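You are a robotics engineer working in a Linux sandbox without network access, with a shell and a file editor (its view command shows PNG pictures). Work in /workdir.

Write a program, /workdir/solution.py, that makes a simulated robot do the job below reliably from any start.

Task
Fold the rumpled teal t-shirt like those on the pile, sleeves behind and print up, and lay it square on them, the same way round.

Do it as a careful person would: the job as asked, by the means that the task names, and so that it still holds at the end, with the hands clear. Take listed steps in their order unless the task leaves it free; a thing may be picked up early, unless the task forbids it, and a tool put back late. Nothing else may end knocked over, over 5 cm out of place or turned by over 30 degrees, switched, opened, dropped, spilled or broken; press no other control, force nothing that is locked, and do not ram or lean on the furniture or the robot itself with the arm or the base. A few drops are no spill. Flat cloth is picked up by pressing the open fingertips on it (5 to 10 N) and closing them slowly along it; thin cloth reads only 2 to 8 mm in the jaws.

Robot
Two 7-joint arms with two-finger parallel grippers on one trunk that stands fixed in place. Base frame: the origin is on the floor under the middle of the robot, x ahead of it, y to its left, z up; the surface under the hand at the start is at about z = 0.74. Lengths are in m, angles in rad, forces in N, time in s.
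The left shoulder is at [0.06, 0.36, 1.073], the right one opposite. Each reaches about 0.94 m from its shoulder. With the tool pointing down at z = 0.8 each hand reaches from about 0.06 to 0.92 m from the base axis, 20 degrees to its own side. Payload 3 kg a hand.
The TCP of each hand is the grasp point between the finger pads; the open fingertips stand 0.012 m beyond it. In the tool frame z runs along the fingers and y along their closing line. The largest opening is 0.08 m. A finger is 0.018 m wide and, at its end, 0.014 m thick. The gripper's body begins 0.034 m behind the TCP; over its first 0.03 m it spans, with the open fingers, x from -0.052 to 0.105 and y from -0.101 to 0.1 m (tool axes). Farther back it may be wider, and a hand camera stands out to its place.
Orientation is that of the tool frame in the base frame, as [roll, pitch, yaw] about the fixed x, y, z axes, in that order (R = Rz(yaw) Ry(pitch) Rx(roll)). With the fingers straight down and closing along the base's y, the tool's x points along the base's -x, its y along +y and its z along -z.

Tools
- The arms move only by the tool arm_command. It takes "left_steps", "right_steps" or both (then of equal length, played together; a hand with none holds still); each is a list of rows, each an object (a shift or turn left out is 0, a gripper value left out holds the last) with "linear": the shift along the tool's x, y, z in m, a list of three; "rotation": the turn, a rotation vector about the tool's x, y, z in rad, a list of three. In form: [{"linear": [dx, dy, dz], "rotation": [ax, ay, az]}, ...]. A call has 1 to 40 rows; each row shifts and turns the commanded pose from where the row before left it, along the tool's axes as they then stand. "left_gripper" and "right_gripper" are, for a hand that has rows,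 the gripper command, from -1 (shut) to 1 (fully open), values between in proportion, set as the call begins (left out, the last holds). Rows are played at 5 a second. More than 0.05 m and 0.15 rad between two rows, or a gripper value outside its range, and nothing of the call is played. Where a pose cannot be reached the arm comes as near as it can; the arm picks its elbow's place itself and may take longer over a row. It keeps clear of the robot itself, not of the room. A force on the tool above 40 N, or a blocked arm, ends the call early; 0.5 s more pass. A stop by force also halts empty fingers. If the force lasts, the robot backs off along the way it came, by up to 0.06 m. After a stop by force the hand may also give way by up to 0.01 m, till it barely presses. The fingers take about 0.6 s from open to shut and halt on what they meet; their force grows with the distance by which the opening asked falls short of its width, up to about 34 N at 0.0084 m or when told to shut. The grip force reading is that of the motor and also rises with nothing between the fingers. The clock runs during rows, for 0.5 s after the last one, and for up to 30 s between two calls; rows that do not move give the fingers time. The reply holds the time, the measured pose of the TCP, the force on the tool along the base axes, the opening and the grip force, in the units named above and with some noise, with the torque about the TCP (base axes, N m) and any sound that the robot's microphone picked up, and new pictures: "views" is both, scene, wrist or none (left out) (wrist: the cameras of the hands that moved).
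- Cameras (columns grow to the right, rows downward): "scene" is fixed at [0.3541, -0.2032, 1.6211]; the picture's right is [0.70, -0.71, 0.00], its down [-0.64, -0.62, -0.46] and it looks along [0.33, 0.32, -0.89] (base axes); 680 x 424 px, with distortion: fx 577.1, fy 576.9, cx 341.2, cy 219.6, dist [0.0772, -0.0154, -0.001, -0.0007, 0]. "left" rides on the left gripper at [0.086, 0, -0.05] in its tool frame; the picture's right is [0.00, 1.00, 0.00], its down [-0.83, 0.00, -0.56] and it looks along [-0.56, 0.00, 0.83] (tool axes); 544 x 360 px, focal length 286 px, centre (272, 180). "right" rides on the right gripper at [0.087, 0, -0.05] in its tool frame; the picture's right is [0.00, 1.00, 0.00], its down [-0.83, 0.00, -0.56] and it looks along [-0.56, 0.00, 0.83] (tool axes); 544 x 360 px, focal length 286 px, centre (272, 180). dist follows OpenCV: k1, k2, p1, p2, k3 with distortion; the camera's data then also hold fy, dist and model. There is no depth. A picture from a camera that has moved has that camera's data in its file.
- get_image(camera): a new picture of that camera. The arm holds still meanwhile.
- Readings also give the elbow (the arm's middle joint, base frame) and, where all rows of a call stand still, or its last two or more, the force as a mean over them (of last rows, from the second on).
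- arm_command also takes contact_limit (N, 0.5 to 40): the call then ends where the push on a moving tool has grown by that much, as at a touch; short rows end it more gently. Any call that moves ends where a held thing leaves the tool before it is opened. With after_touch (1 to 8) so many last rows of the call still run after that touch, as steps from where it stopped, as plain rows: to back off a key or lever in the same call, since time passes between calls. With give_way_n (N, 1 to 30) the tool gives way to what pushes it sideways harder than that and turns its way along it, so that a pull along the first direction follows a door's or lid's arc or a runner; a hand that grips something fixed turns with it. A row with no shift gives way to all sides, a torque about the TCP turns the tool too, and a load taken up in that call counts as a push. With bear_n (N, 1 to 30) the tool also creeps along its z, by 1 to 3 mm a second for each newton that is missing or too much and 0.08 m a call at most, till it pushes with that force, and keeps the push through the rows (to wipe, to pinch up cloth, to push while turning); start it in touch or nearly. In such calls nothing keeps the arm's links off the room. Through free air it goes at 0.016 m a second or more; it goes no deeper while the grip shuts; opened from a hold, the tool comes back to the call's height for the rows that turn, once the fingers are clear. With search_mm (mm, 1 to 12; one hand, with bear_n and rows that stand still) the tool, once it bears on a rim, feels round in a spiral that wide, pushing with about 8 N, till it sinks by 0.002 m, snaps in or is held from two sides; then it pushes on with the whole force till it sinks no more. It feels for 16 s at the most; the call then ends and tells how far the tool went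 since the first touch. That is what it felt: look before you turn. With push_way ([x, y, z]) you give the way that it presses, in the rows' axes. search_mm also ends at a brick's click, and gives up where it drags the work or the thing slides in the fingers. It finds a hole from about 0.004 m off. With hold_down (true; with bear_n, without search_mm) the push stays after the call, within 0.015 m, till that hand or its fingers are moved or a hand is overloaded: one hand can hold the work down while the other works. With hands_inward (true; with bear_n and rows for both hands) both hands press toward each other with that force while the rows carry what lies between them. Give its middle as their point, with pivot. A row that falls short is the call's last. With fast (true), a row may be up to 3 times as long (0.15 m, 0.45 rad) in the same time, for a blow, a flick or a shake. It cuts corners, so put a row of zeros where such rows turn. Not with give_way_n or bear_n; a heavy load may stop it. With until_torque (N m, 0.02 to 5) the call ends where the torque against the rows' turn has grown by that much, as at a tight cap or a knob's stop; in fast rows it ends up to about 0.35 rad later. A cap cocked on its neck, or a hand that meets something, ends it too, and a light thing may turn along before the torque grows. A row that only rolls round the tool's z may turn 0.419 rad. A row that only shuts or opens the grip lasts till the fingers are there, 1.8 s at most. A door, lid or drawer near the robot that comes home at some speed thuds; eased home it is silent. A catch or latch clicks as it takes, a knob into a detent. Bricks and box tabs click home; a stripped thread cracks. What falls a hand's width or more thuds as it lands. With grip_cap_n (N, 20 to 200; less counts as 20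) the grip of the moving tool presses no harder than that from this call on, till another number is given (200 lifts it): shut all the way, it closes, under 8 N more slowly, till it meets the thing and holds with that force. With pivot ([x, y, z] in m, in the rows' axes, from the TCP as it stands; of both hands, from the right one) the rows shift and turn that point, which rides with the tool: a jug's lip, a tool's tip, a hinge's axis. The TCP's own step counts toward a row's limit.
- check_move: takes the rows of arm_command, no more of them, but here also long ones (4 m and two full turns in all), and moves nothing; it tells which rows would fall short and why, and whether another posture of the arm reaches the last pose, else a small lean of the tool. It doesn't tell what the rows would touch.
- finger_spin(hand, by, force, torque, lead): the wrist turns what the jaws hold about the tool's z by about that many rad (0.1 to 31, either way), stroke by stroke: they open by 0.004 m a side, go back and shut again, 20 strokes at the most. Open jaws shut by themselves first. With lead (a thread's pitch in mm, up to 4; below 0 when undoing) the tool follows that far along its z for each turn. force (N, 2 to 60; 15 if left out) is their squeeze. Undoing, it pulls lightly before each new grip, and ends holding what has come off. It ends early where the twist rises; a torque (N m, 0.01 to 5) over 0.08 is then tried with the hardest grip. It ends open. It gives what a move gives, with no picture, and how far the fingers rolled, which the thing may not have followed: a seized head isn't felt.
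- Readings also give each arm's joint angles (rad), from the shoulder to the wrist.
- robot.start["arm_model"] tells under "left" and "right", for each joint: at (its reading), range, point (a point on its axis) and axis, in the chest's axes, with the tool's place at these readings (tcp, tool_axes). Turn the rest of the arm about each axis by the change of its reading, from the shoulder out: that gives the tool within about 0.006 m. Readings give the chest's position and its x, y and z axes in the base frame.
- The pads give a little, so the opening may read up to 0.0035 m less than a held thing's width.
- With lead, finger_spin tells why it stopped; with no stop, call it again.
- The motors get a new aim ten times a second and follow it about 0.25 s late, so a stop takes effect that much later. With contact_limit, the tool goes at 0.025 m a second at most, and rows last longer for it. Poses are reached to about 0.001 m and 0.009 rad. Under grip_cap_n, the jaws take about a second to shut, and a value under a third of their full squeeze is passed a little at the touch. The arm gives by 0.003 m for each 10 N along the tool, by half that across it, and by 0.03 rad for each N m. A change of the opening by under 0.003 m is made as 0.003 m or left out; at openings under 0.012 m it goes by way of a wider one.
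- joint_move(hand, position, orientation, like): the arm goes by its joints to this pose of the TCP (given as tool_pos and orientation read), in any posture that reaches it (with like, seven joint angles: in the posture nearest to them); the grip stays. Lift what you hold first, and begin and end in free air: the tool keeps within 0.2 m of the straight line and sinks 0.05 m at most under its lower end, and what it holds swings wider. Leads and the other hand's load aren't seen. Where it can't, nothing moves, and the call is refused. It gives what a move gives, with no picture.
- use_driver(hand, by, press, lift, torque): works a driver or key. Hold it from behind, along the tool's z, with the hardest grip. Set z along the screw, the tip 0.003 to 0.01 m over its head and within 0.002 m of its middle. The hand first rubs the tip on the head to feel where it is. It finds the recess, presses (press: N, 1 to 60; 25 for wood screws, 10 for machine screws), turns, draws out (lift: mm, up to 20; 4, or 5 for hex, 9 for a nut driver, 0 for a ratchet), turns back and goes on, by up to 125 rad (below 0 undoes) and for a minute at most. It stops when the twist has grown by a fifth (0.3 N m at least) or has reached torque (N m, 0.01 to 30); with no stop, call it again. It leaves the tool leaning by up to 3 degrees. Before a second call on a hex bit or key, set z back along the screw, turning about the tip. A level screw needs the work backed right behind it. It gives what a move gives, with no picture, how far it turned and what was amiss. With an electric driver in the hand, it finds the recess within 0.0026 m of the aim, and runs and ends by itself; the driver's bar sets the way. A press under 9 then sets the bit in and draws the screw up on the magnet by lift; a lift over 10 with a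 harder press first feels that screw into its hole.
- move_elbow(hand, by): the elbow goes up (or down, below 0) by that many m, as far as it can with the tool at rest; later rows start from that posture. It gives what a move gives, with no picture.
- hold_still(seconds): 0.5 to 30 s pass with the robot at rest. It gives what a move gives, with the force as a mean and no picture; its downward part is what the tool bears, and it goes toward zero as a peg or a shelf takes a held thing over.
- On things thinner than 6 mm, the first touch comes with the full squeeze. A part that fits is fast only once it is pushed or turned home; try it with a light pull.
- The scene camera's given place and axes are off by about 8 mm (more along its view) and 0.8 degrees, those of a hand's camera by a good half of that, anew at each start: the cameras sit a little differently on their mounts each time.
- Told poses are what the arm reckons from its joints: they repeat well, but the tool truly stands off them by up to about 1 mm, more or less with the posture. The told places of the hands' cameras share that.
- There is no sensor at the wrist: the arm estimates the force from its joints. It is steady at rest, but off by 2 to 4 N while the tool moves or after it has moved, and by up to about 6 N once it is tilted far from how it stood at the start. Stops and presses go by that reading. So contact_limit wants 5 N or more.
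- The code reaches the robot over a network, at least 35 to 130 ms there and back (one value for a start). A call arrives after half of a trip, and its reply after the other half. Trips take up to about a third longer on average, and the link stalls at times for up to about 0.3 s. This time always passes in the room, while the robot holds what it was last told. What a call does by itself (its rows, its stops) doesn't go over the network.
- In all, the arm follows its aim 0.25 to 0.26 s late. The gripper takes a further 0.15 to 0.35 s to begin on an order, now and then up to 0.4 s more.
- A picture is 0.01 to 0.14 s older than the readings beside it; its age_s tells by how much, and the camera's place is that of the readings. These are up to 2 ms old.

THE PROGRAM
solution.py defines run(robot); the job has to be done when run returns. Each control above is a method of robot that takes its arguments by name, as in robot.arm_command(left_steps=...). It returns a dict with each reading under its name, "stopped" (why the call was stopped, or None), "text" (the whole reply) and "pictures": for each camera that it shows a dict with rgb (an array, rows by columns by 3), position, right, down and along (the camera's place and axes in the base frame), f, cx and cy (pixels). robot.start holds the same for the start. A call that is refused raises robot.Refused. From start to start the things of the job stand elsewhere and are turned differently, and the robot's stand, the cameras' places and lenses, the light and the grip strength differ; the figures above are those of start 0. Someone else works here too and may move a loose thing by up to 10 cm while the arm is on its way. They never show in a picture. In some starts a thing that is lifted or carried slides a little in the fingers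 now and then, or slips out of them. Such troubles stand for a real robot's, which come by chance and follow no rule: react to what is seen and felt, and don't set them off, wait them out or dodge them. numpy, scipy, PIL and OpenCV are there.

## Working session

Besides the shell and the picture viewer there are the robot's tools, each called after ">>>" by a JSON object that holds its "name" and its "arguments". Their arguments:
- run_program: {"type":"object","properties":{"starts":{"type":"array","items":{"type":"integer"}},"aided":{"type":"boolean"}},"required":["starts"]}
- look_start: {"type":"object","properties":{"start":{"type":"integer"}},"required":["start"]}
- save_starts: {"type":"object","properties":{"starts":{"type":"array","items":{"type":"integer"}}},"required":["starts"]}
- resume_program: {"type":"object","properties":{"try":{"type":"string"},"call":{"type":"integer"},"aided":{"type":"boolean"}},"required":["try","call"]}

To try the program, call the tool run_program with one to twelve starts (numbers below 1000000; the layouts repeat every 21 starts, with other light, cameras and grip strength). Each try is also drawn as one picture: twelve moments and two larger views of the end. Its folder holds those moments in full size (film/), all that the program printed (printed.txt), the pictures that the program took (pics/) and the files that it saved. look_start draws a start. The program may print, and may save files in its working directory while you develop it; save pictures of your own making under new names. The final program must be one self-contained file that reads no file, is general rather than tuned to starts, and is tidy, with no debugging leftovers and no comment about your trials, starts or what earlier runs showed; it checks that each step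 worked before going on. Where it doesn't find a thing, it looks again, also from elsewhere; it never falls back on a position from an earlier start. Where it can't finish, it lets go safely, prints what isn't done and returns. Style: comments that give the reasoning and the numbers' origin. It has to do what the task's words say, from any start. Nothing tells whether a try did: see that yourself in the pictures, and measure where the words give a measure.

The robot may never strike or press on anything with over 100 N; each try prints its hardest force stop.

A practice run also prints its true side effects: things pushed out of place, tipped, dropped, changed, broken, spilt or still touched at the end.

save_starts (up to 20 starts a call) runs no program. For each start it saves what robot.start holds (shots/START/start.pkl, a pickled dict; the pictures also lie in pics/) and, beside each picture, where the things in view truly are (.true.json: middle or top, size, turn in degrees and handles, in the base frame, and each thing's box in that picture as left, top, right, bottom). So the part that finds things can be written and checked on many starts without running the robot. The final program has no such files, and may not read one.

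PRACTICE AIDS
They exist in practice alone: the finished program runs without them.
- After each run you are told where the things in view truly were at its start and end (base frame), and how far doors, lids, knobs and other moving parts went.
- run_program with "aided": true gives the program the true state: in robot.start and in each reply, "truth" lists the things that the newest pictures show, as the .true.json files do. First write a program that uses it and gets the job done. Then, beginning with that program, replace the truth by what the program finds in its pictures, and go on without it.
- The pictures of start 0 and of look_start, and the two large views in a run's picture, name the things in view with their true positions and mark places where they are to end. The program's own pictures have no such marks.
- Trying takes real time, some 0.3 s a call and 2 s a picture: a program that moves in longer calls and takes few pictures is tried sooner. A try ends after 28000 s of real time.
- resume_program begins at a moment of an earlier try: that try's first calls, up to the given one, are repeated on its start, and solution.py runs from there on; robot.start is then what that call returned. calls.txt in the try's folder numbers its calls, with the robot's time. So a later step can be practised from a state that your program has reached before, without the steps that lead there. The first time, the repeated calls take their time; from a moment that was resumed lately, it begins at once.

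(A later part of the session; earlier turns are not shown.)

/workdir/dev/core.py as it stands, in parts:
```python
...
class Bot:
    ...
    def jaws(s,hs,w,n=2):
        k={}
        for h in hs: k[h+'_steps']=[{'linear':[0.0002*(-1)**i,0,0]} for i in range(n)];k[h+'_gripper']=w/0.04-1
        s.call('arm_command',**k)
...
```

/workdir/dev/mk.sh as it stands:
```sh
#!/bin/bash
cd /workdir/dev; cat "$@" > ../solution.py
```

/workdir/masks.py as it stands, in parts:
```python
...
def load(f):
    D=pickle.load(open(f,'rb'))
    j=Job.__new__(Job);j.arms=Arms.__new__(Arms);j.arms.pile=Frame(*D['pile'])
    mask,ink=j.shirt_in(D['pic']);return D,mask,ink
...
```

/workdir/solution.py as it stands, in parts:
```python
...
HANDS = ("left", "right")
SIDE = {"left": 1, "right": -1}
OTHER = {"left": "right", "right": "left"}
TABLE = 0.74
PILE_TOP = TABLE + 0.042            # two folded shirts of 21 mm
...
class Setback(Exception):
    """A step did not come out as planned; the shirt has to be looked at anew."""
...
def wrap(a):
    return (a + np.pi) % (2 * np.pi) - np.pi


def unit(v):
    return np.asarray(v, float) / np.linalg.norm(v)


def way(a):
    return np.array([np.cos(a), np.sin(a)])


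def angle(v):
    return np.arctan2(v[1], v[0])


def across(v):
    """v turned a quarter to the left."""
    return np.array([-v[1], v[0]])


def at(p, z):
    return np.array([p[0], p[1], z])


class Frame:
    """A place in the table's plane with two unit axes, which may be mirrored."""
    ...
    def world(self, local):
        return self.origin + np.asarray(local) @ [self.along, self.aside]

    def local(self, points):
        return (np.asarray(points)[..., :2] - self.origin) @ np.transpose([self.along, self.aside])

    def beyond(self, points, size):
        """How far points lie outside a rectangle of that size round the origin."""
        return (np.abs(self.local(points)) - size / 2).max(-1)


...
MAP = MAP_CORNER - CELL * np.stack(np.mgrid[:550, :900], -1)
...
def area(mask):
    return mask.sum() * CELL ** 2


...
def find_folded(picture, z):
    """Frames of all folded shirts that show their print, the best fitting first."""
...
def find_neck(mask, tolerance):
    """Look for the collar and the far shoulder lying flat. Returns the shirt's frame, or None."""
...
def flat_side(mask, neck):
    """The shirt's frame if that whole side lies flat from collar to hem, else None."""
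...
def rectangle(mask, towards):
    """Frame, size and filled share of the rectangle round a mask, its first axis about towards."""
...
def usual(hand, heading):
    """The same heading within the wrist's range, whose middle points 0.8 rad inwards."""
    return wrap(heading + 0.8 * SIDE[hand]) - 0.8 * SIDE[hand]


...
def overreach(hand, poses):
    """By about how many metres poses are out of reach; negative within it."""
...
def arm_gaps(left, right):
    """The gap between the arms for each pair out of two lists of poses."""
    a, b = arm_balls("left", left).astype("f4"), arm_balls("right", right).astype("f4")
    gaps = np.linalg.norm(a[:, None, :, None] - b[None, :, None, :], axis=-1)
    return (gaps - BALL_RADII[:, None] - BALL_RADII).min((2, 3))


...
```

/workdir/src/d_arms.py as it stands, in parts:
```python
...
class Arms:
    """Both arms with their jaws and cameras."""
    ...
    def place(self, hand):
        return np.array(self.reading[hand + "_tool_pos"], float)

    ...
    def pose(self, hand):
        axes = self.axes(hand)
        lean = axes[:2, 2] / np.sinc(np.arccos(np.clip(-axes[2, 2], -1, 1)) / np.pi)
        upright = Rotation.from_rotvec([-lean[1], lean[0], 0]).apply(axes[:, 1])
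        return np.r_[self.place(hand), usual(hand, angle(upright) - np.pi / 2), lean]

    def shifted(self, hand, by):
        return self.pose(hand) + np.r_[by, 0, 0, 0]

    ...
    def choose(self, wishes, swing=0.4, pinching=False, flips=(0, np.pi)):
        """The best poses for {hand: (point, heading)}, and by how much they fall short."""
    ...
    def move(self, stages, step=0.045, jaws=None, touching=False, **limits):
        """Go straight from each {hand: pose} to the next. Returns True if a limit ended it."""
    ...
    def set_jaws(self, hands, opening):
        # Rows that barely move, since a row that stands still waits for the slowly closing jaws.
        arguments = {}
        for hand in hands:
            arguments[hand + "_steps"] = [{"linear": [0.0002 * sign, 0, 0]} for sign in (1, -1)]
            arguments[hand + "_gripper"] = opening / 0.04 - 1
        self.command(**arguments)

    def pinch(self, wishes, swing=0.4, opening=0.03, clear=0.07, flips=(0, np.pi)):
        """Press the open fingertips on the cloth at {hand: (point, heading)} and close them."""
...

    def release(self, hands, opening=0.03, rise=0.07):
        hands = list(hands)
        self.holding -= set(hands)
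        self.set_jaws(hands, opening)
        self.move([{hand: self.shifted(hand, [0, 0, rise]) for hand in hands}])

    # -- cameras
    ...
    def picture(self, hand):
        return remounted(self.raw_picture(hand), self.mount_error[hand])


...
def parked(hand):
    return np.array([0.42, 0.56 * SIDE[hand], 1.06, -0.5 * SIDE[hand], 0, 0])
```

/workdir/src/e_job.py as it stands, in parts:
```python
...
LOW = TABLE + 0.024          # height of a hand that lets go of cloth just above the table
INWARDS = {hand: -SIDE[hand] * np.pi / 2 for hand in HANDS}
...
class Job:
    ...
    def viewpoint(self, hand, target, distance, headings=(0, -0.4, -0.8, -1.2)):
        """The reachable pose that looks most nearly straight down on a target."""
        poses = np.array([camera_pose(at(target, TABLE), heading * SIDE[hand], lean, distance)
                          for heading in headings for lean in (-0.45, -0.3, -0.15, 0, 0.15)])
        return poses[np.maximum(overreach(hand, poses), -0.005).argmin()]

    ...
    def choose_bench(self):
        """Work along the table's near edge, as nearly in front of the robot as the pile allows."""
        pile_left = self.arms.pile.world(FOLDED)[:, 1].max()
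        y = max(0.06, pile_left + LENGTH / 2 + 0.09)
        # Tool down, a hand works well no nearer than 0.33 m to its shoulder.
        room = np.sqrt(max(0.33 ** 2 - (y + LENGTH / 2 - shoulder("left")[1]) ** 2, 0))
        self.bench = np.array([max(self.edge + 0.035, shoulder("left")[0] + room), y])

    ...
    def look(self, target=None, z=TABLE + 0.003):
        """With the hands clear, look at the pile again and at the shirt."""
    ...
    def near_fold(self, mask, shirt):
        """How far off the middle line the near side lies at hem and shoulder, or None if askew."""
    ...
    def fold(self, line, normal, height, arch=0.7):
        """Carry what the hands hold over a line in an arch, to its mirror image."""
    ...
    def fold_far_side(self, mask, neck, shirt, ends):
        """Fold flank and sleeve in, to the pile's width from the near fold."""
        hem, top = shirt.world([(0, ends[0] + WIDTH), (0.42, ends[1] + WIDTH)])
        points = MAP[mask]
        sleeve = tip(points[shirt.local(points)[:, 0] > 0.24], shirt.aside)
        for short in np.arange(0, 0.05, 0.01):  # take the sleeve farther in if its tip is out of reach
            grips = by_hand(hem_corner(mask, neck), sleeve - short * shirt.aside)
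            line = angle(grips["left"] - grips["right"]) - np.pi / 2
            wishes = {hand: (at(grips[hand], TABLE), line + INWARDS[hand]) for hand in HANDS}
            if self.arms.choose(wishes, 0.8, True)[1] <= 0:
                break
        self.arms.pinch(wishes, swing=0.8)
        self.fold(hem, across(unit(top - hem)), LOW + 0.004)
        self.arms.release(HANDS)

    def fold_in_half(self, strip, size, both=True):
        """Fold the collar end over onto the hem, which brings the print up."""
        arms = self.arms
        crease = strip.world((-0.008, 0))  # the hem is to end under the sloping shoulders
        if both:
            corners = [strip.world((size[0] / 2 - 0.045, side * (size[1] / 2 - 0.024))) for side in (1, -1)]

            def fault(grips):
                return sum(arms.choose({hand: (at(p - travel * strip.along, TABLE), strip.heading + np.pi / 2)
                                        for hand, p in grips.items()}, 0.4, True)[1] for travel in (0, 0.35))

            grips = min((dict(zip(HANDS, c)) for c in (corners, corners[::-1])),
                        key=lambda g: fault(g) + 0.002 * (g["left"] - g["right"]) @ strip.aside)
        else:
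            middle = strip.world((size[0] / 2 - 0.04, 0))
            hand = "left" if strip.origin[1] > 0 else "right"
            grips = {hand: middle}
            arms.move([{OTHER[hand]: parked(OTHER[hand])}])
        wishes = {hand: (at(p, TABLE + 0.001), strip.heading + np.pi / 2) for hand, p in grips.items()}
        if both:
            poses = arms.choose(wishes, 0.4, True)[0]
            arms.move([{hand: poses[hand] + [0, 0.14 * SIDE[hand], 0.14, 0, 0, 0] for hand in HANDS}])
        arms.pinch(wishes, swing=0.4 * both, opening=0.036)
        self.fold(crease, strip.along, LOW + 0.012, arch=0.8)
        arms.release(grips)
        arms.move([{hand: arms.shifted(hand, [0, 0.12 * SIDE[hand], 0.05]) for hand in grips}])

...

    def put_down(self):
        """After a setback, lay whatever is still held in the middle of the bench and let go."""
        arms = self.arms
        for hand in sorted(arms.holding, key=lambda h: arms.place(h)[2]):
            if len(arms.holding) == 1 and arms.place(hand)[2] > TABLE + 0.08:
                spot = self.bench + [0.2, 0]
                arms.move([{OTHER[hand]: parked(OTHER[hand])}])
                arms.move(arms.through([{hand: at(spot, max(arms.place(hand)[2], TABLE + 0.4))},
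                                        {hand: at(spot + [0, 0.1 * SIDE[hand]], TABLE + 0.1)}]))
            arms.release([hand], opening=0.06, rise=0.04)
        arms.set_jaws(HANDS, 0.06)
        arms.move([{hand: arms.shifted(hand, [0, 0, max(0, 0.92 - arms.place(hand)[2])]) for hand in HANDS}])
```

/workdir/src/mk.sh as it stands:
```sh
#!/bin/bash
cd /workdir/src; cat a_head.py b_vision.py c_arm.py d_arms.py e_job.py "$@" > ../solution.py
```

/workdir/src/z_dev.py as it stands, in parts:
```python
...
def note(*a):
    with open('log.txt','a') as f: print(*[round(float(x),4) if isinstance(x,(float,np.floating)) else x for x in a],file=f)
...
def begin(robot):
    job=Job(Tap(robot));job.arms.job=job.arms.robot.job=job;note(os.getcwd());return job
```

```bash
cd /workdir; grep -l "strip" runs/012_*/log.txt; grep -h "^near\|^strip\|^packet" runs/012_*/log.txt; cat crop.py; python3 - <<'E'
import pickle,glob
for f in sorted(glob.glob('runs/012_*/*halve_l.pkl')):
    D=pickle.load(open(f,'rb'))
    for t in D['truth']:
        if t['name']=='teal t-shirt': print(f,{k:v for k,v in t.items() if k not in('box',)})
D=pickle.load(open('runs/012_start12/003_survey_r.pkl','rb'))
for t in D['truth']: print(t)
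E
python3 seq.py 012 1.6 '*halve_l'
```

```text
runs/012_start0/log.txt
runs/012_start12/log.txt
runs/012_start7/log.txt
runs/012_start9/log.txt
near [-0.098 -0.079] 0.0048
strip [0.433 0.177] 0.9216 0.0
packet [0.198 0.188] 0.8597 0.0033
near [-0.089 -0.059] 0.0068
near [-0.072 -0.07 ] 0.003
strip [0.438 0.184] 0.8976 0.0
packet [0.236 0.183] 0.874 0.003
near [-0.108 -0.062] 0.0085
near [-0.074 -0.068] 0.004
strip [0.443 0.184] 0.895 0.0
packet [0.209 0.192] 0.8274 0.0
near [-0.089 -0.07 ] 0.0027
strip [0.445 0.189] 0.9151 0.0
packet [0.213 0.196] 0.8764 0.0025
import sys,glob,os
os.chdir('/workdir');sys.path.insert(0,'dev')
exec(open('dev/base.py').read());exec(open('dev/vis.py').read())
# crop.py cols half scale files... : ortho crops around the shirt
cols=int(sys.argv[1]);hw=float(sys.argv[2]);sc=float(sys.argv[3]);ims=[]
for pat in sys.argv[4:]:
  for f in sorted(glob.glob('runs/'+pat+'.pkl'),key=lambda s:(int(s.split('start')[1].split('/')[0].split('_')[0]),s)):
    D=pickle.load(open(f,'rb'));T=[t for t in D.get('truth') or [] if t['name']=='teal t-shirt']
    c=D.get('centre',T[0]['centre'] if T else (0.6,0.1));r=RES/sc;n=int(hw/r)
    X,Y=np.meshgrid(c[0]-r*np.arange(-n,n),c[1]-r*np.arange(-n,n),indexing='ij')
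    uv=project(D['pic'],np.stack([X,Y,np.full_like(X,D.get('z',0.745))],-1)).astype('f4')
    im=cv2.remap(D['pic']['rgb'],uv[...,0],uv[...,1],cv2.INTER_LINEAR)[...,::-1]
    im=np.ascontiguousarray((255*(im/255.)**0.65).astype('u1'))
    for t in T:
        for i,q in enumerate(t['own_corners']+[t['neck']]):
            cv2.circle(im,(int(n+(c[1]-q[1])/r),int(n+(c[0]-q[0])/r)),2,[(0,0,255),(0,128,255),(255,0,255),(255,0,0),(255,255,255)][i],-1)
    for q in D.get('marks',[]):
        cv2.drawMarker(im,(int(n+(c[1]-q[1])/r),int(n+(c[0]-q[0])/r)),(0,255,255),cv2.MARKER_CROSS,7)
    cv2.putText(im,f[14:-4],(5,15),0,0.45,(0,255,255),1);ims.append(im)
while len(ims)%cols: ims.append(np.zeros_like(ims[0]))
cv2.imwrite('m.png',np.vstack([np.hstack(ims[i:i+cols]) for i in range(0,len(ims),cols)]))
runs/012_start0/086_halve_l.pkl {'name': 'teal t-shirt', 'centre': [0.574, 0.111, 0.748], 'corners': [[0.471, 0.295, 0.757], [0.535, -0.119, 0.742], [0.696, -0.091, 0.746], [0.591, 0.33, 0.742]], 'top_z': 0.772, 'own_corners': [[0.642, -0.092, 0.751], [0.591, -0.109, 0.748], [0.606, 0.189, 0.753], [0.55, 0.188, 0.763]], 'lies_open': 0.49, 'neck': [0.546, 0.309, 0.742]}
runs/012_start0/097_halve_l.pkl {'name': 'teal t-shirt', 'centre': [0.601, -0.021, 0.756], 'corners': [[0.487, 0.044, 0.759], [0.533, -0.109, 0.754], [0.692, -0.086, 0.784], [0.669, 0.087, 0.75]], 'top_z': 0.798, 'own_corners': [[0.644, -0.083, 0.754], [0.586, -0.099, 0.747], [0.646, -0.021, 0.762], [0.647, -0.048, 0.752]], 'lies_open': 0.22, 'neck': [0.629, -0.044, 0.779]}
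runs/012_start12/114_halve_l.pkl {'name': 'teal t-shirt', 'centre': [0.488, 0.101, 0.75], 'corners': [[0.391, 0.295, 0.742], [0.455, -0.136, 0.742], [0.599, -0.109, 0.745], [0.542, 0.286, 0.749]], 'top_z': 0.783, 'own_corners': [[0.591, -0.103, 0.75], [0.505, -0.122, 0.749], [0.499, 0.181, 0.745], [0.499, 0.163, 0.755]], 'lies_open': 0.49, 'neck': [0.461, 0.293, 0.742]}
runs/012_start12/125_halve_l.pkl {'name': 'teal t-shirt', 'centre': [0.508, -0.025, 0.756], 'corners': [[0.413, 0.052, 0.758], [0.442, -0.153, 0.76], [0.572, -0.147, 0.753], [0.577, 0.087, 0.763]], 'top_z': 0.788, 'own_corners': [[0.588, -0.085, 0.748], [0.5, -0.101, 0.748], [0.529, -0.046, 0.768], [0.549, -0.046, 0.748]], 'lies_open': 0.27, 'neck': [0.526, -0.138, 0.742]}
runs/012_start7/120_halve_l.pkl {'name': 'teal t-shirt', 'centre': [0.517, 0.063, 0.749], 'corners': [[0.413, -0.12, 0.752], [0.533, -0.152, 0.742], [0.644, 0.267, 0.748], [0.472, 0.295, 0.747]], 'top_z': 0.78, 'own_corners': [[0.53, 0.275, 0.748], [0.625, 0.266, 0.756], [0.489, -0.015, 0.759], [0.553, -0.02, 0.748]], 'lies_open': 0.5, 'neck': [0.488, -0.139, 0.742]}
runs/012_start7/131_halve_l.pkl {'name': 'teal t-shirt', 'centre': [0.536, 0.159, 0.758], 'corners': [[0.435, 0.098, 0.775], [0.611, 0.076, 0.762], [0.641, 0.262, 0.748], [0.47, 0.288, 0.748]], 'top_z': 0.808, 'own_corners': [[0.528, 0.268, 0.749], [0.62, 0.261, 0.755], [0.527, 0.131, 0.752], [0.578, 0.134, 0.755]], 'lies_open': 0.26, 'neck': [0.566, 0.239, 0.753]}
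runs/012_start9/129_halve_l.pkl {'name': 'teal t-shirt', 'centre': [0.524, 0.098, 0.749], 'corners': [[0.418, 0.284, 0.758], [0.476, -0.134, 0.742], [0.65, -0.106, 0.742], [0.575, 0.294, 0.745]], 'top_z': 0.781, 'own_corners': [[0.606, -0.104, 0.75], [0.531, -0.115, 0.753], [0.562, 0.182, 0.747], [0.5, 0.175, 0.764]], 'lies_open': 0.52, 'neck': [0.492, 0.299, 0.742]}
runs/012_start9/140_halve_l.pkl {'name': 'teal t-shirt', 'centre': [0.544, -0.003, 0.758], 'corners': [[0.436, 0.061, 0.759], [0.471, -0.124, 0.753], [0.646, -0.105, 0.753], [0.614, 0.086, 0.77]], 'top_z': 0.802, 'own_corners': [[0.605, -0.101, 0.751], [0.528, -0.106, 0.746], [0.586, 0.018, 0.77], [0.572, 0.044, 0.745]], 'lies_open': 0.26, 'neck': [0.558, -0.087, 0.748]}
{'name': 'teal t-shirt', 'centre': [0.543, 0.0, 0.768], 'corners': [[0.463, 0.089, 0.753], [0.512, -0.108, 0.751], [0.652, -0.064, 0.748], [0.561, 0.098, 0.778]], 'top_z': 0.813, 'own_corners': [[0.483, 0.026, 0.742], [0.499, -0.064, 0.742], [0.526, -0.095, 0.741], [0.51, 0.087, 0.741]], 'lies_open': 0.2, 'neck': [0.639, -0.034, 0.742]}
```

View /workdir/m.png

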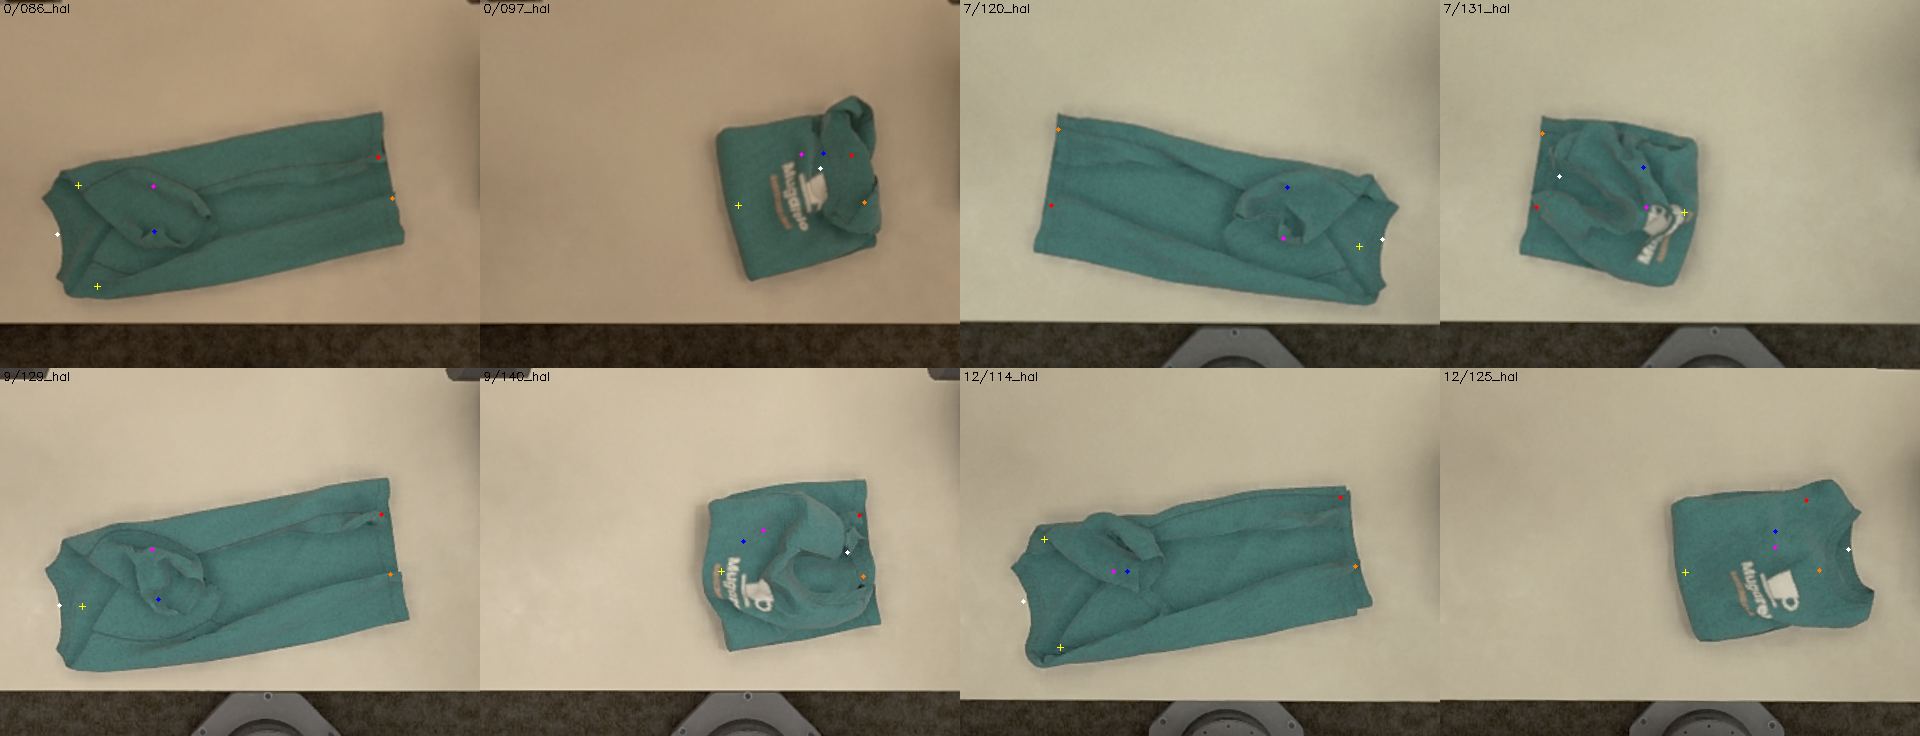

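```bash
cd /workdir/src; python3 - <<'E'
s=open('d_arms.py').read()
s=s.replace('''    def release(self, hands, opening=0.03, rise=0.07):
        hands = list(hands)
        self.holding -= set(hands)
        self.set_jaws(hands, opening)
        self.move([{hand: self.shifted(hand, [0, 0, rise]) for hand in hands}])
''','''    def release(self, hands, opening=0.03, rise=0.07, sweep=(0, 0)):
        """Let go and rise. A sweep first brushes over the cloth that was doubled back in the jaws."""
        hands = list(hands)
        self.holding -= set(hands)
        self.set_jaws(hands, opening)
        self.move([{hand: self.shifted(hand, at(sweep, up)) for hand in hands} for up in (0, rise)],
                  step=0.02 if np.any(sweep) else 0.045)
''')
open('d_arms.py','w').write(s)
s=open('e_job.py').read()
s=s.replace('''        self.fold(hem, across(unit(top - hem)), LOW + 0.004)
        self.arms.release(HANDS)
''','''        self.fold(hem, across(unit(top - hem)), LOW + 0.004)
        self.arms.release(HANDS, opening=0.06, sweep=-0.06 * shirt.aside)
''')
i=s.index('    def fold_in_half');j=s.index('    def put_down')
s=s[:i]+'''    def abreast(self, frame, ahead, z, half):
        """Poses for both hands side by side in a frame, their jaws closing along it."""
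        return self.arms.choose({hand: (at(frame.world((ahead, SIDE[hand] * half)), z),
                                        usual(hand, frame.heading + INWARDS[hand])) for hand in HANDS}, 0)[0]

    def pinch_end(self, mask, frame, half, end, inset, opening, flips):
        """Pinch both corners of the front (1) or rear (-1) end of folded cloth."""
        arms, wishes = self.arms, {}
        along, aside = frame.local(MAP[mask]).T
        for hand in HANDS:
            edge = (end * along[np.abs(aside - SIDE[hand] * half) < 0.008]).max()
            wishes[hand] = (at(frame.world((end * (edge - inset), SIDE[hand] * half)), TABLE + 0.001),
                            frame.heading + INWARDS[hand])
        poses, fault = arms.choose(wishes, 0, True, flips)
        note("fault", fault, *[w[0] for w in wishes.values()])
        arms.move([{hand: poses[hand] + [0, 0.14 * SIDE[hand], 0.14, 0, 0, 0] for hand in HANDS}])
        arms.pinch(wishes, swing=0, opening=opening, flips=flips)

    def part_hands(self):
        self.arms.move([{hand: self.arms.shifted(hand, [0, 0.12 * SIDE[hand], 0.05]) for hand in HANDS}])

    def fold_in_half(self, mask, strip, size, end):
        """Fold one end of the strip, whose frame points to the hem, onto the other."""
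        self.pinch_end(mask, strip, size[1] / 2 - 0.016, end, 0.011, 0.03, (0, np.pi))
        # The hem is to end level with the sloping shoulders, 18 mm short of the collar's corners.
        self.fold(strip.world((0.009, 0)), strip.along, LOW + 0.008, arch=0.8)
        self.arms.release(HANDS, opening=0.05, sweep=-0.05 * end * strip.along)
        self.part_hands()

    def stack(self, mask, packet, size, end, by_collar, opening=0.04, inset=0.018):
        """Lift the folded shirt by the corners of one end, and lay it on the pile."""
        arms, half = self.arms, size[1] / 2 - 0.018
        self.pinch_end(mask, packet, half, end, inset, opening, [0])
        held = np.mean([packet.local(arms.place(hand))[0] for hand in HANDS])
        ahead = abs(held)
        hang = ahead + size[0] / 2 - opening / 2 + 0.008
        arms.move([self.abreast(packet, held - end * back * hang, TABLE + up, half)
                   for back, up in ((0.05, 0.07), (0.25, 0.15), (0.7, hang + 0.1))], step=0.03)
        self.peek()
        onward = 1 if by_collar else -1
        path = [(hang + 0.04, hang + 0.05), (hang + 0.03, hang + 0.02), (0.05, 0.055), (0, 0.03)]
        last = hang - size[0] / 2
        here, there = packet.world((held - end * 0.7 * hang, 0)), arms.pile.world((onward * (last - path[0][0]), 0))
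        turn = wrap(arms.pile.heading - packet.heading)
        arms.move([self.abreast(Frame(here + t * (there - here), packet.heading + t * turn), 0, TABLE + hang + 0.1, half)
                   for t in (0.25, 0.5, 0.75, 1)], step=0.03)
        self.peek()
        arms.move([self.abreast(arms.pile, onward * (last - short), PILE_TOP + up, half) for short, up in path], step=0.02)
        self.peek()
        arms.release(HANDS, opening=0.05, sweep=0.05 * onward * arms.pile.along)
        self.part_hands()

    def peek(self):
        pass

    # -- moving the pile

    def find_pile(self, top=PILE_TOP):
        """Look at the pile from above. Returns whether a folded shirt lies on top of it."""
        arms = self.arms
        arms.move([{"left": parked("left"), "right": self.viewpoint("right", arms.pile.origin, 0.42)}], jaws=0.08)
        for pile in find_folded(arms.picture("right"), top - 0.005):
            if np.linalg.norm(pile.origin - arms.pile.origin) < 0.13:
                arms.pile = pile
                return True
        return False

    def push_pile(self, goal):
        """Push the pile by its side towards a goal, with open fingers, as far as one hand can."""
        arms, pile = self.arms, self.arms.pile
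        offset = goal - pile.origin
        normal = np.sign(offset @ pile.aside) * pile.aside
        slant = np.clip(wrap(angle(offset) - angle(normal)), -0.55, 0.55)
        direction = way(angle(normal) + slant)
        # The fingers straddle the line of the push through the pile's middle, so it does not turn.
        touch = pile.origin - 0.105 * normal - np.clip(0.09 * np.tan(slant), -0.03, 0.03) * across(normal)
        lengths = np.linspace(0, offset @ direction, 20)
        plans = []
        for hand in HANDS:
            heading = pile.heading + INWARDS[hand]
            # Leaning keeps the gripper's body off the top; the camera limits it to one side.
            lean = 0.4 if normal @ way(heading) > 0 else 0.6
            poses = np.array([[*p, TABLE + 0.021, heading, *(lean * normal)]
                              for p in [touch - 0.025 * normal, *(touch + lengths[:, None] * direction)]])
            plans.append((hand, poses[np.maximum.accumulate(overreach(hand, poses)) < 0]))
        hand, poses = max(plans[::-1], key=lambda plan: len(plan[1]))
        if len(poses) < 3:
            raise Setback("the pile cannot be pushed from here")
        up = [0, 0, 0.12, 0, 0, 0]
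        arms.move([{hand: poses[0] + up, OTHER[hand]: parked(OTHER[hand])}, {hand: poses[0] + np.divide(up, 6)},
                   {hand: poses[0]}], jaws=0.08)
        arms.move([{hand: poses[1]}, {hand: poses[-1]}], step=0.015)
        note("push", hand, offset, arms.reading[hand + "_wrist_force"])
        self.peek()
        arms.pile = Frame(pile.origin + poses[-1, :2] - touch, pile.heading)
        clear = poses[-1] - np.r_[0.03 * normal, 0, 0, 0, 0]
        arms.move([{hand: clear}, {hand: clear + up}])

    def slide_pile(self, goal, top=PILE_TOP):
        for _ in range(4):
            if abs((goal - self.arms.pile.origin) @ self.arms.pile.aside) < 0.015:
                break
            self.push_pile(goal)
            seen = self.find_pile(top)
            note("pile", seen, self.arms.pile.origin - goal, self.arms.pile.heading)

    def station(self, by_collar):
        """The nearest place to the pile's left where both hands can lay the shirt on it."""
        pile = self.arms.pile
        spots = [(0.09, 0.03), (-0.15, 0.25)] if by_collar else [(0.15, 0.24), (-0.1, 0.03)]
        for shift in np.arange(0, 0.45, 0.02):
            moved = Frame(pile.origin + [0, shift], pile.heading)
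            if all(self.arms.choose({hand: (at(moved.world((ahead, SIDE[hand] * 0.072)), PILE_TOP + up),
                                            pile.heading + INWARDS[hand]) for hand in HANDS}, 0)[1] <= 0
                   for ahead, up in spots):
                break
        return moved.origin

'''+s[j:]
open('e_job.py','w').write(s)
E
cat > x3.py <<'E'
def snap(job): job.arms.robot.get_image(camera='scene')
Job.peek=snap
def truth(job,tag):
    for t in job.arms.robot.truth or []:
        note('truth',tag,t['name'],t.get('centre'),t.get('turn_deg',t.get('turn')),t.get('top_z'),t.get('corners'),t.get('neck'))
def restore(job,st):
    o,h,job.arms.mount_error,job.edge,job.bench=pickle.load(open('/workdir/runs/012_start%d/state.pkl'%st,'rb'));job.arms.pile=Frame(o,h)
def far(job):
    mask,ink=job.look();neck=find_neck(mask,0.008);shirt=flat_side(mask,neck)
    job.fold_far_side(mask,neck,shirt,job.near_fold(mask,shirt))
def halve(job,end):
    mask,ink=job.look();truth(job,'strip');strip,size,fill=rectangle(mask,(0,-1));note('strip',size,fill,area(ink))
    job.fold_in_half(mask,strip,size,end)
def carry(job,end,by_collar,**k):
    arms=job.arms
    mask,ink=job.look(z=TABLE+0.010);truth(job,'packet');P,size,fill=rectangle(mask,(0,-1));note('packet',size,fill,area(ink))
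    home=arms.pile.origin;goal=job.station(by_collar);note('station',home,goal)
    job.slide_pile(goal);truth(job,'station')
    job.stack(mask,P,size,end,by_collar,**k)
    pile=arms.pile;note('top',job.find_pile(PILE_TOP+0.02),pile.local(arms.pile.origin),arms.pile.heading-pile.heading);truth(job,'top');snap(job)
    arms.pile=pile
    job.slide_pile(home,PILE_TOP+0.02);truth(job,'end')
def finish(job,v):
    fold_end,end,by_collar={1:(-1,1,True),2:(1,-1,True),3:(1,1,False),4:(-1,-1,False)}[v]
    halve(job,fold_end);carry(job,end,by_collar)
def run(robot):
    job=begin(robot);st=int(os.getcwd().split('start')[1].split('_')[0]);job.arms.robot.cap=9999
    try:
        restore(job,st);far(job)
        finish(job,{0:2,9:3,12:1}[st])
    except Exception:
        note(traceback.format_exc())
E
./mk.sh z_dev.py x3.py
cat > ../t3.py <<'E'
"""kinematic check of the end game for all layouts"""
import sys,os
os.makedirs('/tmp/fk',exist_ok=True);os.chdir('/tmp/fk');os.system('rm -f *')
exec(open('/workdir/solution.py').read())
LAY={0:(.669,-.326,-8,.43),1:(.561,-.347,10,.39),2:(.662,-.359,-8,.43),3:(.531,-.257,-5,.33),5:(.678,-.285,-8,.48),6:(.516,-.425,-18,.29),7:(.634,-.34,-30,.39),8:(.589,-.179,20,.33),9:(.677,-.333,5,.39),10:(.618,-.418,0,.39),13:(.466,-.256,28,.16),15:(.673,-.225,-20,.45),16:(.71,-.412,-2,.48),17:(.595,-.428,16,.33)}
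class Fake:
    class Refused(Exception): pass
    def __init__(s): s.start=pickle.load(open('/workdir/shots/3/start.pkl','rb'));s.L=dict(s.start)
    def arm_command(s,**k):
        L=s.L=dict(s.L);L['stopped']=None
        for h in HANDS:
            p=np.array(L[h+'_tool_pos']);R=Rotation.from_euler('xyz',L[h+'_orientation'])
            for r in k.get(h+'_steps',[]):
                assert np.linalg.norm(r['linear'])<=0.05 and np.linalg.norm(r.get('rotation',[0]))<=0.15
                p=p+R.apply(r['linear']);R=R*Rotation.from_rotvec(r.get('rotation',[0,0,0]))
            L[h+'_tool_pos']=p;L[h+'_orientation']=R.as_euler('xyz')
            if h+'_gripper' in k: L[h+'_width']=max(0.003,(k[h+'_gripper']+1)*0.04)
        L['time_s']+=0.5+0.2*max(len(k.get(h+'_steps',[])) for h in HANDS);return L
    def get_image(s,camera): return {}
_mv=Arms.move;W=[]
def mv(s,stages,*a,**k):
    prev={h:s.pose(h) for h in HANDS};worst=[9,-9,-9]
    for g in stages:
        nx={h:g.get(h,prev[h]) for h in HANDS}
        for t in np.linspace(0,1,6):
            P={h:prev[h]+t*(nx[h]-prev[h]) for h in HANDS}
            worst=[min(worst[0],arm_gaps(P['left'][None],P['right'][None])[0,0]),*[max(w,overreach(h,P[h])) for w,h in zip(worst[1:],HANDS)]]
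        prev=nx
    who=traceback.extract_stack()[-2]
    if worst[0]<0.015 or max(worst[1:])>0.004: W.append('%s:%d %s'%(who.name,who.lineno,np.array(worst)))
    return _mv(s,stages,*a,**k)
Arms.move=mv;Arms.picture=lambda s,h:None;find_folded=lambda *a:[]
for v in map(int,sys.argv[1].split(',')):
  for st in (map(int,sys.argv[2].split(',')) if len(sys.argv)>2 else LAY):
    x,y,h,e=LAY[st];job=begin(Fake());job.arms.pile=Frame((x,y),np.radians(h));job.edge=e;job.choose_bench();W.clear()
    job.arms.move([{h:parked(h) for h in HANDS}])
    strip=Frame(job.bench+[0.115,0.025],-np.pi/2+0.13);packet=Frame(strip.world((0.11 if v in(1,4) else -0.11,0)),strip.heading)
    ms=[strip.beyond(MAP,np.array([0.435,0.18]))<0,packet.beyond(MAP,np.array([0.22,0.18]))<0]
    job.shirt_in=lambda *a:(lambda m:(m,m&False))(ms.pop(0))
    g=job.station(v<3)
    try: finish(job,v)
    except Setback as e: W.append('SETBACK %s'%e)
    print('V',v,'st',st,'bench',job.bench,'station',g,'end',job.arms.pile.origin-(x,y),*W,sep=' | ')
E
cd ..; time python3 t3.py 2,3 0,9,7,16,5,13,8; python3 t3.py 1 1,3
```

```text
V | 2 | st | 0 | bench | [0.465 0.08 ] | station | [ 0.669 -0.226] | end | [0. 0.] | pinch:474 [ 0.015 -0.017 -0.032] | release:488 [ 0.078  0.042 -0.057] | part_hands:818 [ 0.078  0.032 -0.053]
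V | 2 | st | 9 | bench | [0.425 0.07 ] | station | [ 0.677 -0.253] | end | [0. 0.] | pinch_end:814 [ 0.178 -0.029  0.009] | pinch:474 [ 0.04  -0.037  0.009] | release:488 [ 0.111  0.03  -0.032] | part_hands:818 [ 0.111  0.018 -0.028]
V | 2 | st | 7 | bench | [0.425 0.092] | station | [ 0.634 -0.2  ] | end | [0. 0.] | pinch_end:814 [ 0.178 -0.037  0.007] | pinch:474 [ 0.038 -0.051  0.007] | release:488 [ 0.055  0.04  -0.093] | part_hands:818 [ 0.055  0.03  -0.104]
V | 2 | st | 16 | bench | [0.515 0.06 ] | station | [ 0.71  -0.192] | end | [0. 0.] | SETBACK the cloth is out of reach
V | 2 | st | 5 | bench | [0.515 0.121] | station | [ 0.678 -0.205] | end | [0.   0.08] | pinch_end:814 [ 0.183 -0.058  0.019] | pinch:474 [ 0.017 -0.008  0.019] | release:488 [ 0.037 -0.029  0.039] | part_hands:818 [ 0.037 -0.009  0.028] | SETBACK the cloth is out of reach
V | 2 | st | 13 | bench | [0.389 0.17 ] | station | [ 0.466 -0.256] | end | [0. 0.] | pinch_end:814 [ 0.184 -0.072  0.006] | pinch:474 [ 0.048 -0.072  0.006] | release:488 [ 0.03  -0.017  0.011] | part_hands:818 [0.03  0.005 0.001] | look:633 [ 0.16   0.005 -0.053] | SETBACK the cloth is out of reach
V | 2 | st | 8 | bench | [0.374 0.24 ] | station | [ 0.589 -0.179] | end | [0. 0.] | release:488 [ 0.031 -0.003  0.044] | part_hands:818 [0.031 0.018 0.03 ] | look:633 [ 0.137  0.018 -0.031] | pinch_end:814 [ 0.124  0.015 -0.077] | SETBACK the cloth is out of reach
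V | 3 | st | 0 | bench | [0.465 0.08 ] | station | [ 0.669 -0.186] | end | [0. 0.]
V | 3 | st | 9 | bench | [0.425 0.07 ] | station | [ 0.677 -0.233] | end | [0. 0.] | pinch_end:814 [ 0.178 -0.029  0.009] | pinch:474 [ 0.04  -0.037  0.009]
V | 3 | st | 7 | bench | [0.425 0.092] | station | [ 0.634 -0.16 ] | end | [-0.  0.] | pinch_end:814 [ 0.178 -0.037  0.007] | pinch:474 [ 0.038 -0.051  0.007]
V | 3 | st | 16 | bench | [0.515 0.06 ] | station | [ 0.71  -0.152] | end | [0. 0.] | SETBACK the cloth is out of reach
V | 3 | st | 5 | bench | [0.515 0.121] | station | [ 0.678 -0.185] | end | [0. 0.] | pinch_end:814 [ 0.183 -0.058  0.019] | pinch:474 [ 0.017 -0.008  0.019] | release:488 [ 0.037 -0.029  0.039] | part_hands:818 [ 0.037 -0.009  0.028]
V | 3 | st | 13 | bench | [0.389 0.17 ] | station | [ 0.466 -0.256] | end | [0. 0.] | pinch_end:814 [ 0.184 -0.072  0.006] | pinch:474 [ 0.048 -0.072  0.006] | release:488 [ 0.03  -0.017  0.011] | part_hands:818 [0.03  0.005 0.001] | look:633 [ 0.16   0.005 -0.053]
V | 3 | st | 8 | bench | [0.374 0.24 ] | station | [ 0.589 -0.179] | end | [0. 0.] | release:488 [ 0.031 -0.003  0.044] | part_hands:818 [0.031 0.018 0.03 ] | look:633 [ 0.137  0.018 -0.031]
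V | 1 | st | 1 | bench | [0.425 0.062] | station | [ 0.561 -0.347] | end | [0. 0.] | release:488 [ 0.043  0.006 -0.002] | part_hands:818 [ 0.043 -0.003  0.009] | look:633 [ 0.17  -0.026  0.009] | pinch_end:814 [ 0.175 -0.026  0.009] | pinch:474 [ 0.038 -0.037  0.009] | release:488 [ 0.065  0.011 -0.089]
V | 1 | st | 3 | bench | [0.39  0.145] | station | [ 0.531 -0.257] | end | [0. 0.] | part_hands:818 [ 0.044 -0.02   0.011] | look:633 [ 0.151 -0.08   0.011] | release:488 [ 0.054  0.037 -0.061] | part_hands:818 [ 0.054  0.035 -0.074]
real	0m23.115s
user	0m20.823s
sys	0m2.429s
```

```bash
cd /workdir/src; python3 - <<'E'
s=open('e_job.py').read()
s=s.replace('''        spots = [(0.09, 0.03), (-0.15, 0.25)] if by_collar else [(0.15, 0.24), (-0.1, 0.03)]''','''        spots = [(0.13, 0.02), (-0.15, 0.25)] if by_collar else [(0.15, 0.24), (-0.1, 0.02)]''')
s=s.replace('''pile.heading + INWARDS[hand]) for hand in HANDS}, 0)[1] <= 0
''','''pile.heading + INWARDS[hand]) for hand in HANDS}, 0, up < 0.1, [0])[1] <= 0
''')
open('e_job.py','w').write(s)
E
./mk.sh z_dev.py x3.py; cd ..; python3 t3.py 2,3 0,9,16;python3 t3.py 1 1,3; for s in 0 9 12; do grep -n "fold_far_side/fold" -B6 runs/012_start$s/log.txt | cut -c1-150; done
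```

```text
V | 2 | st | 0 | bench | [0.465 0.08 ] | station | [0.669 0.074] | end | [ 0. -0.] | pinch:474 [ 0.015 -0.017 -0.032]
V | 2 | st | 9 | bench | [0.425 0.07 ] | station | [ 0.677 -0.053] | end | [ 0. -0.] | pinch_end:814 [ 0.178 -0.029  0.009] | pinch:474 [ 0.04  -0.037  0.009] | release:488 [0.054 0.001 0.006]
V | 2 | st | 16 | bench | [0.515 0.06 ] | station | [0.71  0.028] | end | [0. 0.] | SETBACK the cloth is out of reach
V | 3 | st | 0 | bench | [0.465 0.08 ] | station | [ 0.669 -0.186] | end | [0. 0.]
V | 3 | st | 9 | bench | [0.425 0.07 ] | station | [ 0.677 -0.233] | end | [0. 0.] | pinch_end:814 [ 0.178 -0.029  0.009] | pinch:474 [ 0.04  -0.037  0.009]
V | 3 | st | 16 | bench | [0.515 0.06 ] | station | [ 0.71  -0.152] | end | [0. 0.] | SETBACK the cloth is out of reach
V | 1 | st | 1 | bench | [0.425 0.062] | station | [ 0.561 -0.307] | end | [0. 0.] | release:488 [ 0.043  0.006 -0.002] | part_hands:818 [ 0.043 -0.003  0.009] | look:633 [ 0.17  -0.026  0.009] | release:488 [ 0.046  0.027 -0.089] | part_hands:818 [ 0.047  0.024 -0.102]
V | 1 | st | 3 | bench | [0.39  0.145] | station | [ 0.531 -0.257] | end | [0. 0.] | part_hands:818 [ 0.044 -0.02   0.011] | look:633 [ 0.151 -0.08   0.011] | release:488 [ 0.054  0.037 -0.061] | part_hands:818 [ 0.054  0.035 -0.074]
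71-fit tucked True True 0.0 0.105
72-near [-0.098 -0.079] 0.0048
73-78 t=188.2 pinch/pinch L [0.768 0.222 0.755] w29.4 g0 fz6 R [ 0.747 -0.064  0.755] w30.1 g0 fz7  r10
74-79 t=189.8 pinch/set_jaws L [0.768 0.222 0.755] w12.2 g0 fz6 R [ 0.747 -0.064  0.755] w11.8 g1 fz5  r13
75-80 t=195.5 pinch/set_jaws L [0.768 0.222 0.755] w3.5 g5 fz7 R [ 0.747 -0.064  0.755] w3.2 g5 fz6  r44
76-   pose [-1.641  0.001 -0.   ] [ 1.51   0.006 -0.   ]
77:81 t=199.3 fold_far_side/fold L [0.533 0.18  0.768] w3.2 g4 fz-0 R [ 0.647 -0.082  0.768] w2.9 g4 fz-1  r30
117-fit tucked True True 0.0 0.1051
118-near [-0.089 -0.07 ] 0.0027
119-121 t=308.3 pinch/pinch L [0.719 0.214 0.755] w30.2 g0 fz7 R [ 0.689 -0.077  0.755] w29.6 g0 fz3  r10
120-122 t=310.7 pinch/set_jaws L [0.72  0.213 0.755] w13.3 g0 fz6 R [ 0.689 -0.078  0.755] w12.8 g0 fz4  r15
121-123 t=316.5 pinch/set_jaws L [0.72  0.214 0.755] w3.8 g3 fz6 R [ 0.689 -0.077  0.755] w2.6 g34 fz5  r37
122-   pose [-1.674  0.001 -0.002] [1.466 0.009 0.003]
123:124 t=320.9 fold_far_side/fold L [0.485 0.179 0.768] w2.0 g34 fz-0 R [ 0.597 -0.091  0.768] w2.6 g34 fz1  r29
102-fit tucked True True 0.0 0.0975
103-near [-0.072 -0.07 ] 0.003
104-106 t=263.0 pinch/pinch L [0.662 0.187 0.756] w30.2 g0 fz9 R [ 0.638 -0.091  0.755] w30.5 g0 fz3  r11
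105-107 t=266.4 pinch/set_jaws L [0.663 0.187 0.757] w12.7 g0 fz10 R [ 0.638 -0.09   0.755] w11.0 g0 fz4  r28
106-108 t=272.2 pinch/set_jaws L [0.662 0.187 0.757] w3.1 g7 fz10 R [ 0.638 -0.091  0.755] w3.8 g34 fz4  r41
107-   pose [-1.648  0.002  0.004] [1.498 0.001 0.002]
108:109 t=276.2 fold_far_side/fold L [0.482 0.163 0.768] w2.9 g7 fz2 R [ 0.581 -0.098  0.77 ] w3.8 g34 fz2  r32
```

```bash
cd /workdir/src; sed -i 's/{0:2,9:3,12:1}/{0:3,9:2,12:4}/' x3.py; ./mk.sh z_dev.py x3.py; cd ..; python3 t3.py 4 1,3
```

```text
V | 4 | st | 1 | bench | [0.425 0.062] | station | [ 0.561 -0.347] | end | [0. 0.] | release:488 [ 0.043  0.006 -0.002] | part_hands:818 [ 0.043 -0.003  0.009] | look:633 [ 0.17  -0.026  0.009]
V | 4 | st | 3 | bench | [0.39  0.145] | station | [ 0.531 -0.257] | end | [0. 0.] | part_hands:818 [ 0.044 -0.02   0.011] | look:633 [ 0.151 -0.08   0.011]
```

>>> {"name": "resume_program", "arguments": {"try": "012_start0", "call": 75, "aided": true}}

```text
start 0: the program ran to its end; ended at 244 s after 23 calls; force stops 0; side effects: none; picture: runs/013_start0/film.png
truly, at the start (base frame, m): teal t-shirt middle [0.685, -0.023, 0.768], its own corners (two of the hem, then the upper outer ends) [[0.62, -0.014, 0.742], [0.66, -0.096, 0.742], [0.694, -0.119, 0.741], [0.63, 0.053, 0.741]], the middle of its top edge [0.786, -0.03, 0.742], 20% lying open; folded teal t-shirt middle [0.669, -0.326, 0.771], turned -98.0 degrees; folded teal t-shirt middle [0.679, -0.33, 0.75], turned -100.0 degrees
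truly, at the end (base frame, m): teal t-shirt middle [0.555, 0.192, 0.753], its own corners (two of the hem, then the upper outer ends) [[0.557, 0.32, 0.75], [0.502, 0.297, 0.751], [0.597, 0.178, 0.747], [0.515, 0.172, 0.751]], the middle of its top edge [0.545, 0.299, 0.741], 26% lying open; folded teal t-shirt middle [0.669, -0.326, 0.771], turned -98.0 degrees; folded teal t-shirt middle [0.679, -0.33, 0.75], turned -100.0 degrees
```

```bash
ls -la --time-style=full-iso /workdir/runs | tail -4
```

```text
drwxr-xr-x  4 agent agent 4096 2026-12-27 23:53:40.586737375 +0000 012_start6
drwxr-xr-x  4 agent agent 4096 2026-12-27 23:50:56.098744762 +0000 012_start7
drwxr-xr-x  4 agent agent 4096 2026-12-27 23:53:39.418737428 +0000 012_start9
drwxr-xr-x  4 agent agent 4096 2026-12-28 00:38:10.190617486 +0000 013_start0
```

```bash
cd /workdir; cut -c1-220 runs/013_start0/log.txt; python3 seq.py 013 1.6 '*_l'
```

```text
/workdir/runs/013_start0
1 t=183.5 far/look L [0.541 0.081 1.183] w79.7 g0 fz-2 R [ 0.643 -0.425  1.073] w79.7 g0 fz-3  r1
near [-0.097 -0.079] 0.0047
4 t=189.1 pinch/pinch L [0.768 0.223 0.755] w29.8 g0 fz5 R [ 0.749 -0.062  0.755] w30.1 g0 fz4  r10
5 t=190.7 pinch/set_jaws L [0.768 0.223 0.755] w11.8 g0 fz6 R [ 0.749 -0.062  0.755] w12.5 g1 fz6  r11
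6 t=196.4 pinch/set_jaws L [0.768 0.223 0.755] w3.5 g5 fz5 R [ 0.749 -0.062  0.755] w4.5 g5 fz6  r35
   pose [-1.636  0.007 -0.005] [ 1.505 -0.001 -0.003]
7 t=200.4 fold_far_side/fold L [0.535 0.181 0.77 ] w3.5 g5 fz1 R [ 0.646 -0.078  0.768] w4.2 g5 fz-0  r24
8 t=202.2 release/set_jaws L [0.535 0.182 0.77 ] w59.8 g0 fz0 R [ 0.647 -0.079  0.768] w60.2 g0 fz-1  r11
9 t=204.3 fold_far_side/release L [0.476 0.169 0.839] w59.8 g0 fz-1 R [ 0.588 -0.091  0.838] w60.2 g0 fz-0  r11
10 t=207.7 halve/look L [0.54  0.082 1.184] w80.0 g0 fz-1 R [ 0.661 -0.428  1.073] w80.0 g0 fz-1  r3
truth strip teal t-shirt [0.57, 0.109, 0.748] None 0.77 [[0.46, 0.281, 0.751], [0.535, -0.119, 0.742], [0.697, -0.092, 0.743], [0.586, 0.33, 0.742]] [0.542, 0.307, 0.742]
truth strip folded teal t-shirt [0.669, -0.326, 0.771] None None None None
truth strip folded teal t-shirt [0.679, -0.33, 0.75] None None None None
strip [0.433 0.184] 0.9128 0.0
fault 0.0 [ 0.691 -0.083  0.741] [ 0.541 -0.111  0.741]
13 t=213.5 fold_in_half/pinch_end L [0.691 0.054 0.894] w80.0 g0 fz-0 R [ 0.538 -0.252  0.896] w80.0 g0 fz-1  r5
14 t=215.8 pinch/pinch L [ 0.692 -0.083  0.756] w30.1 g0 fz4 R [ 0.54  -0.111  0.756] w30.4 g0 fz1  r8
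15 t=221.6 pinch/set_jaws L [ 0.692 -0.083  0.756] w13.4 g1 fz5 R [ 0.539 -0.111  0.756] w12.5 g0 fz2  r32
16 t=227.3 pinch/set_jaws L [ 0.692 -0.083  0.756] w4.2 g6 fz3 R [ 0.539 -0.111  0.757] w2.6 g15 fz2  r39
   pose [-2.924  0.004 -0.003] [0.22  0.294 0.071]
17 t=232.8 fold_in_half/fold L [0.607 0.299 0.772] w4.2 g5 fz-1 R [0.457 0.26  0.772] w2.6 g14 fz1  r39
18 t=234.4 release/set_jaws L [0.608 0.299 0.772] w49.6 g0 fz-2 R [0.457 0.26  0.772] w49.6 g0 fz0  r12
19 t=236.4 fold_in_half/release L [0.596 0.348 0.841] w49.6 g0 fz-0 R [0.446 0.309 0.841] w49.6 g0 fz-1  r10
20 t=237.6 fold_in_half/part_hands L [0.596 0.468 0.892] w49.6 g0 fz-1 R [0.446 0.188 0.89 ] w49.6 g0 fz-1  r1
21 t=243.7 carry/look L [0.542 0.081 1.183] w79.4 g0 fz-1 R [ 0.662 -0.425  1.075] w79.7 g0 fz-1  r6
truth packet teal t-shirt [0.555, 0.192, 0.753] None 0.776 [[0.451, 0.287, 0.757], [0.486, 0.085, 0.755], [0.655, 0.123, 0.753], [0.611, 0.329, 0.751]] [0.545, 0.299, 0.741]
truth packet folded teal t-shirt [0.669, -0.326, 0.771] None None None None
truth packet folded teal t-shirt [0.679, -0.33, 0.75] None None None None
packet [0.21  0.191] 0.8917 0.0
station [ 0.667 -0.326] [0.667 0.114]
Traceback (most recent call last):
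  File "solution.py", line 991, in run
    finish(job,{0:3,9:2,12:4}[st])
    ~~~~~~^^^^^^^^^^^^^^^^^^^^^^^^
  File "solution.py", line 986, in finish
    halve(job,fold_end);carry(job,end,by_collar)
                        ~~~~~^^^^^^^^^^^^^^^^^^^
  File "solution.py", line 979, in carry
    job.slide_pile(goal);truth(job,'station')
    ~~~~~~~~~~~~~~^^^^^^
  File "solution.py", line 901, in slide_pile
    self.push_pile(goal)
    ~~~~~~~~~~~~~~^^^^^^
  File "solution.py", line 886, in push_pile
    raise Setback("the pile cannot be pushed from here")
<run_path>.Setback: the pile cannot be pushed from here
```

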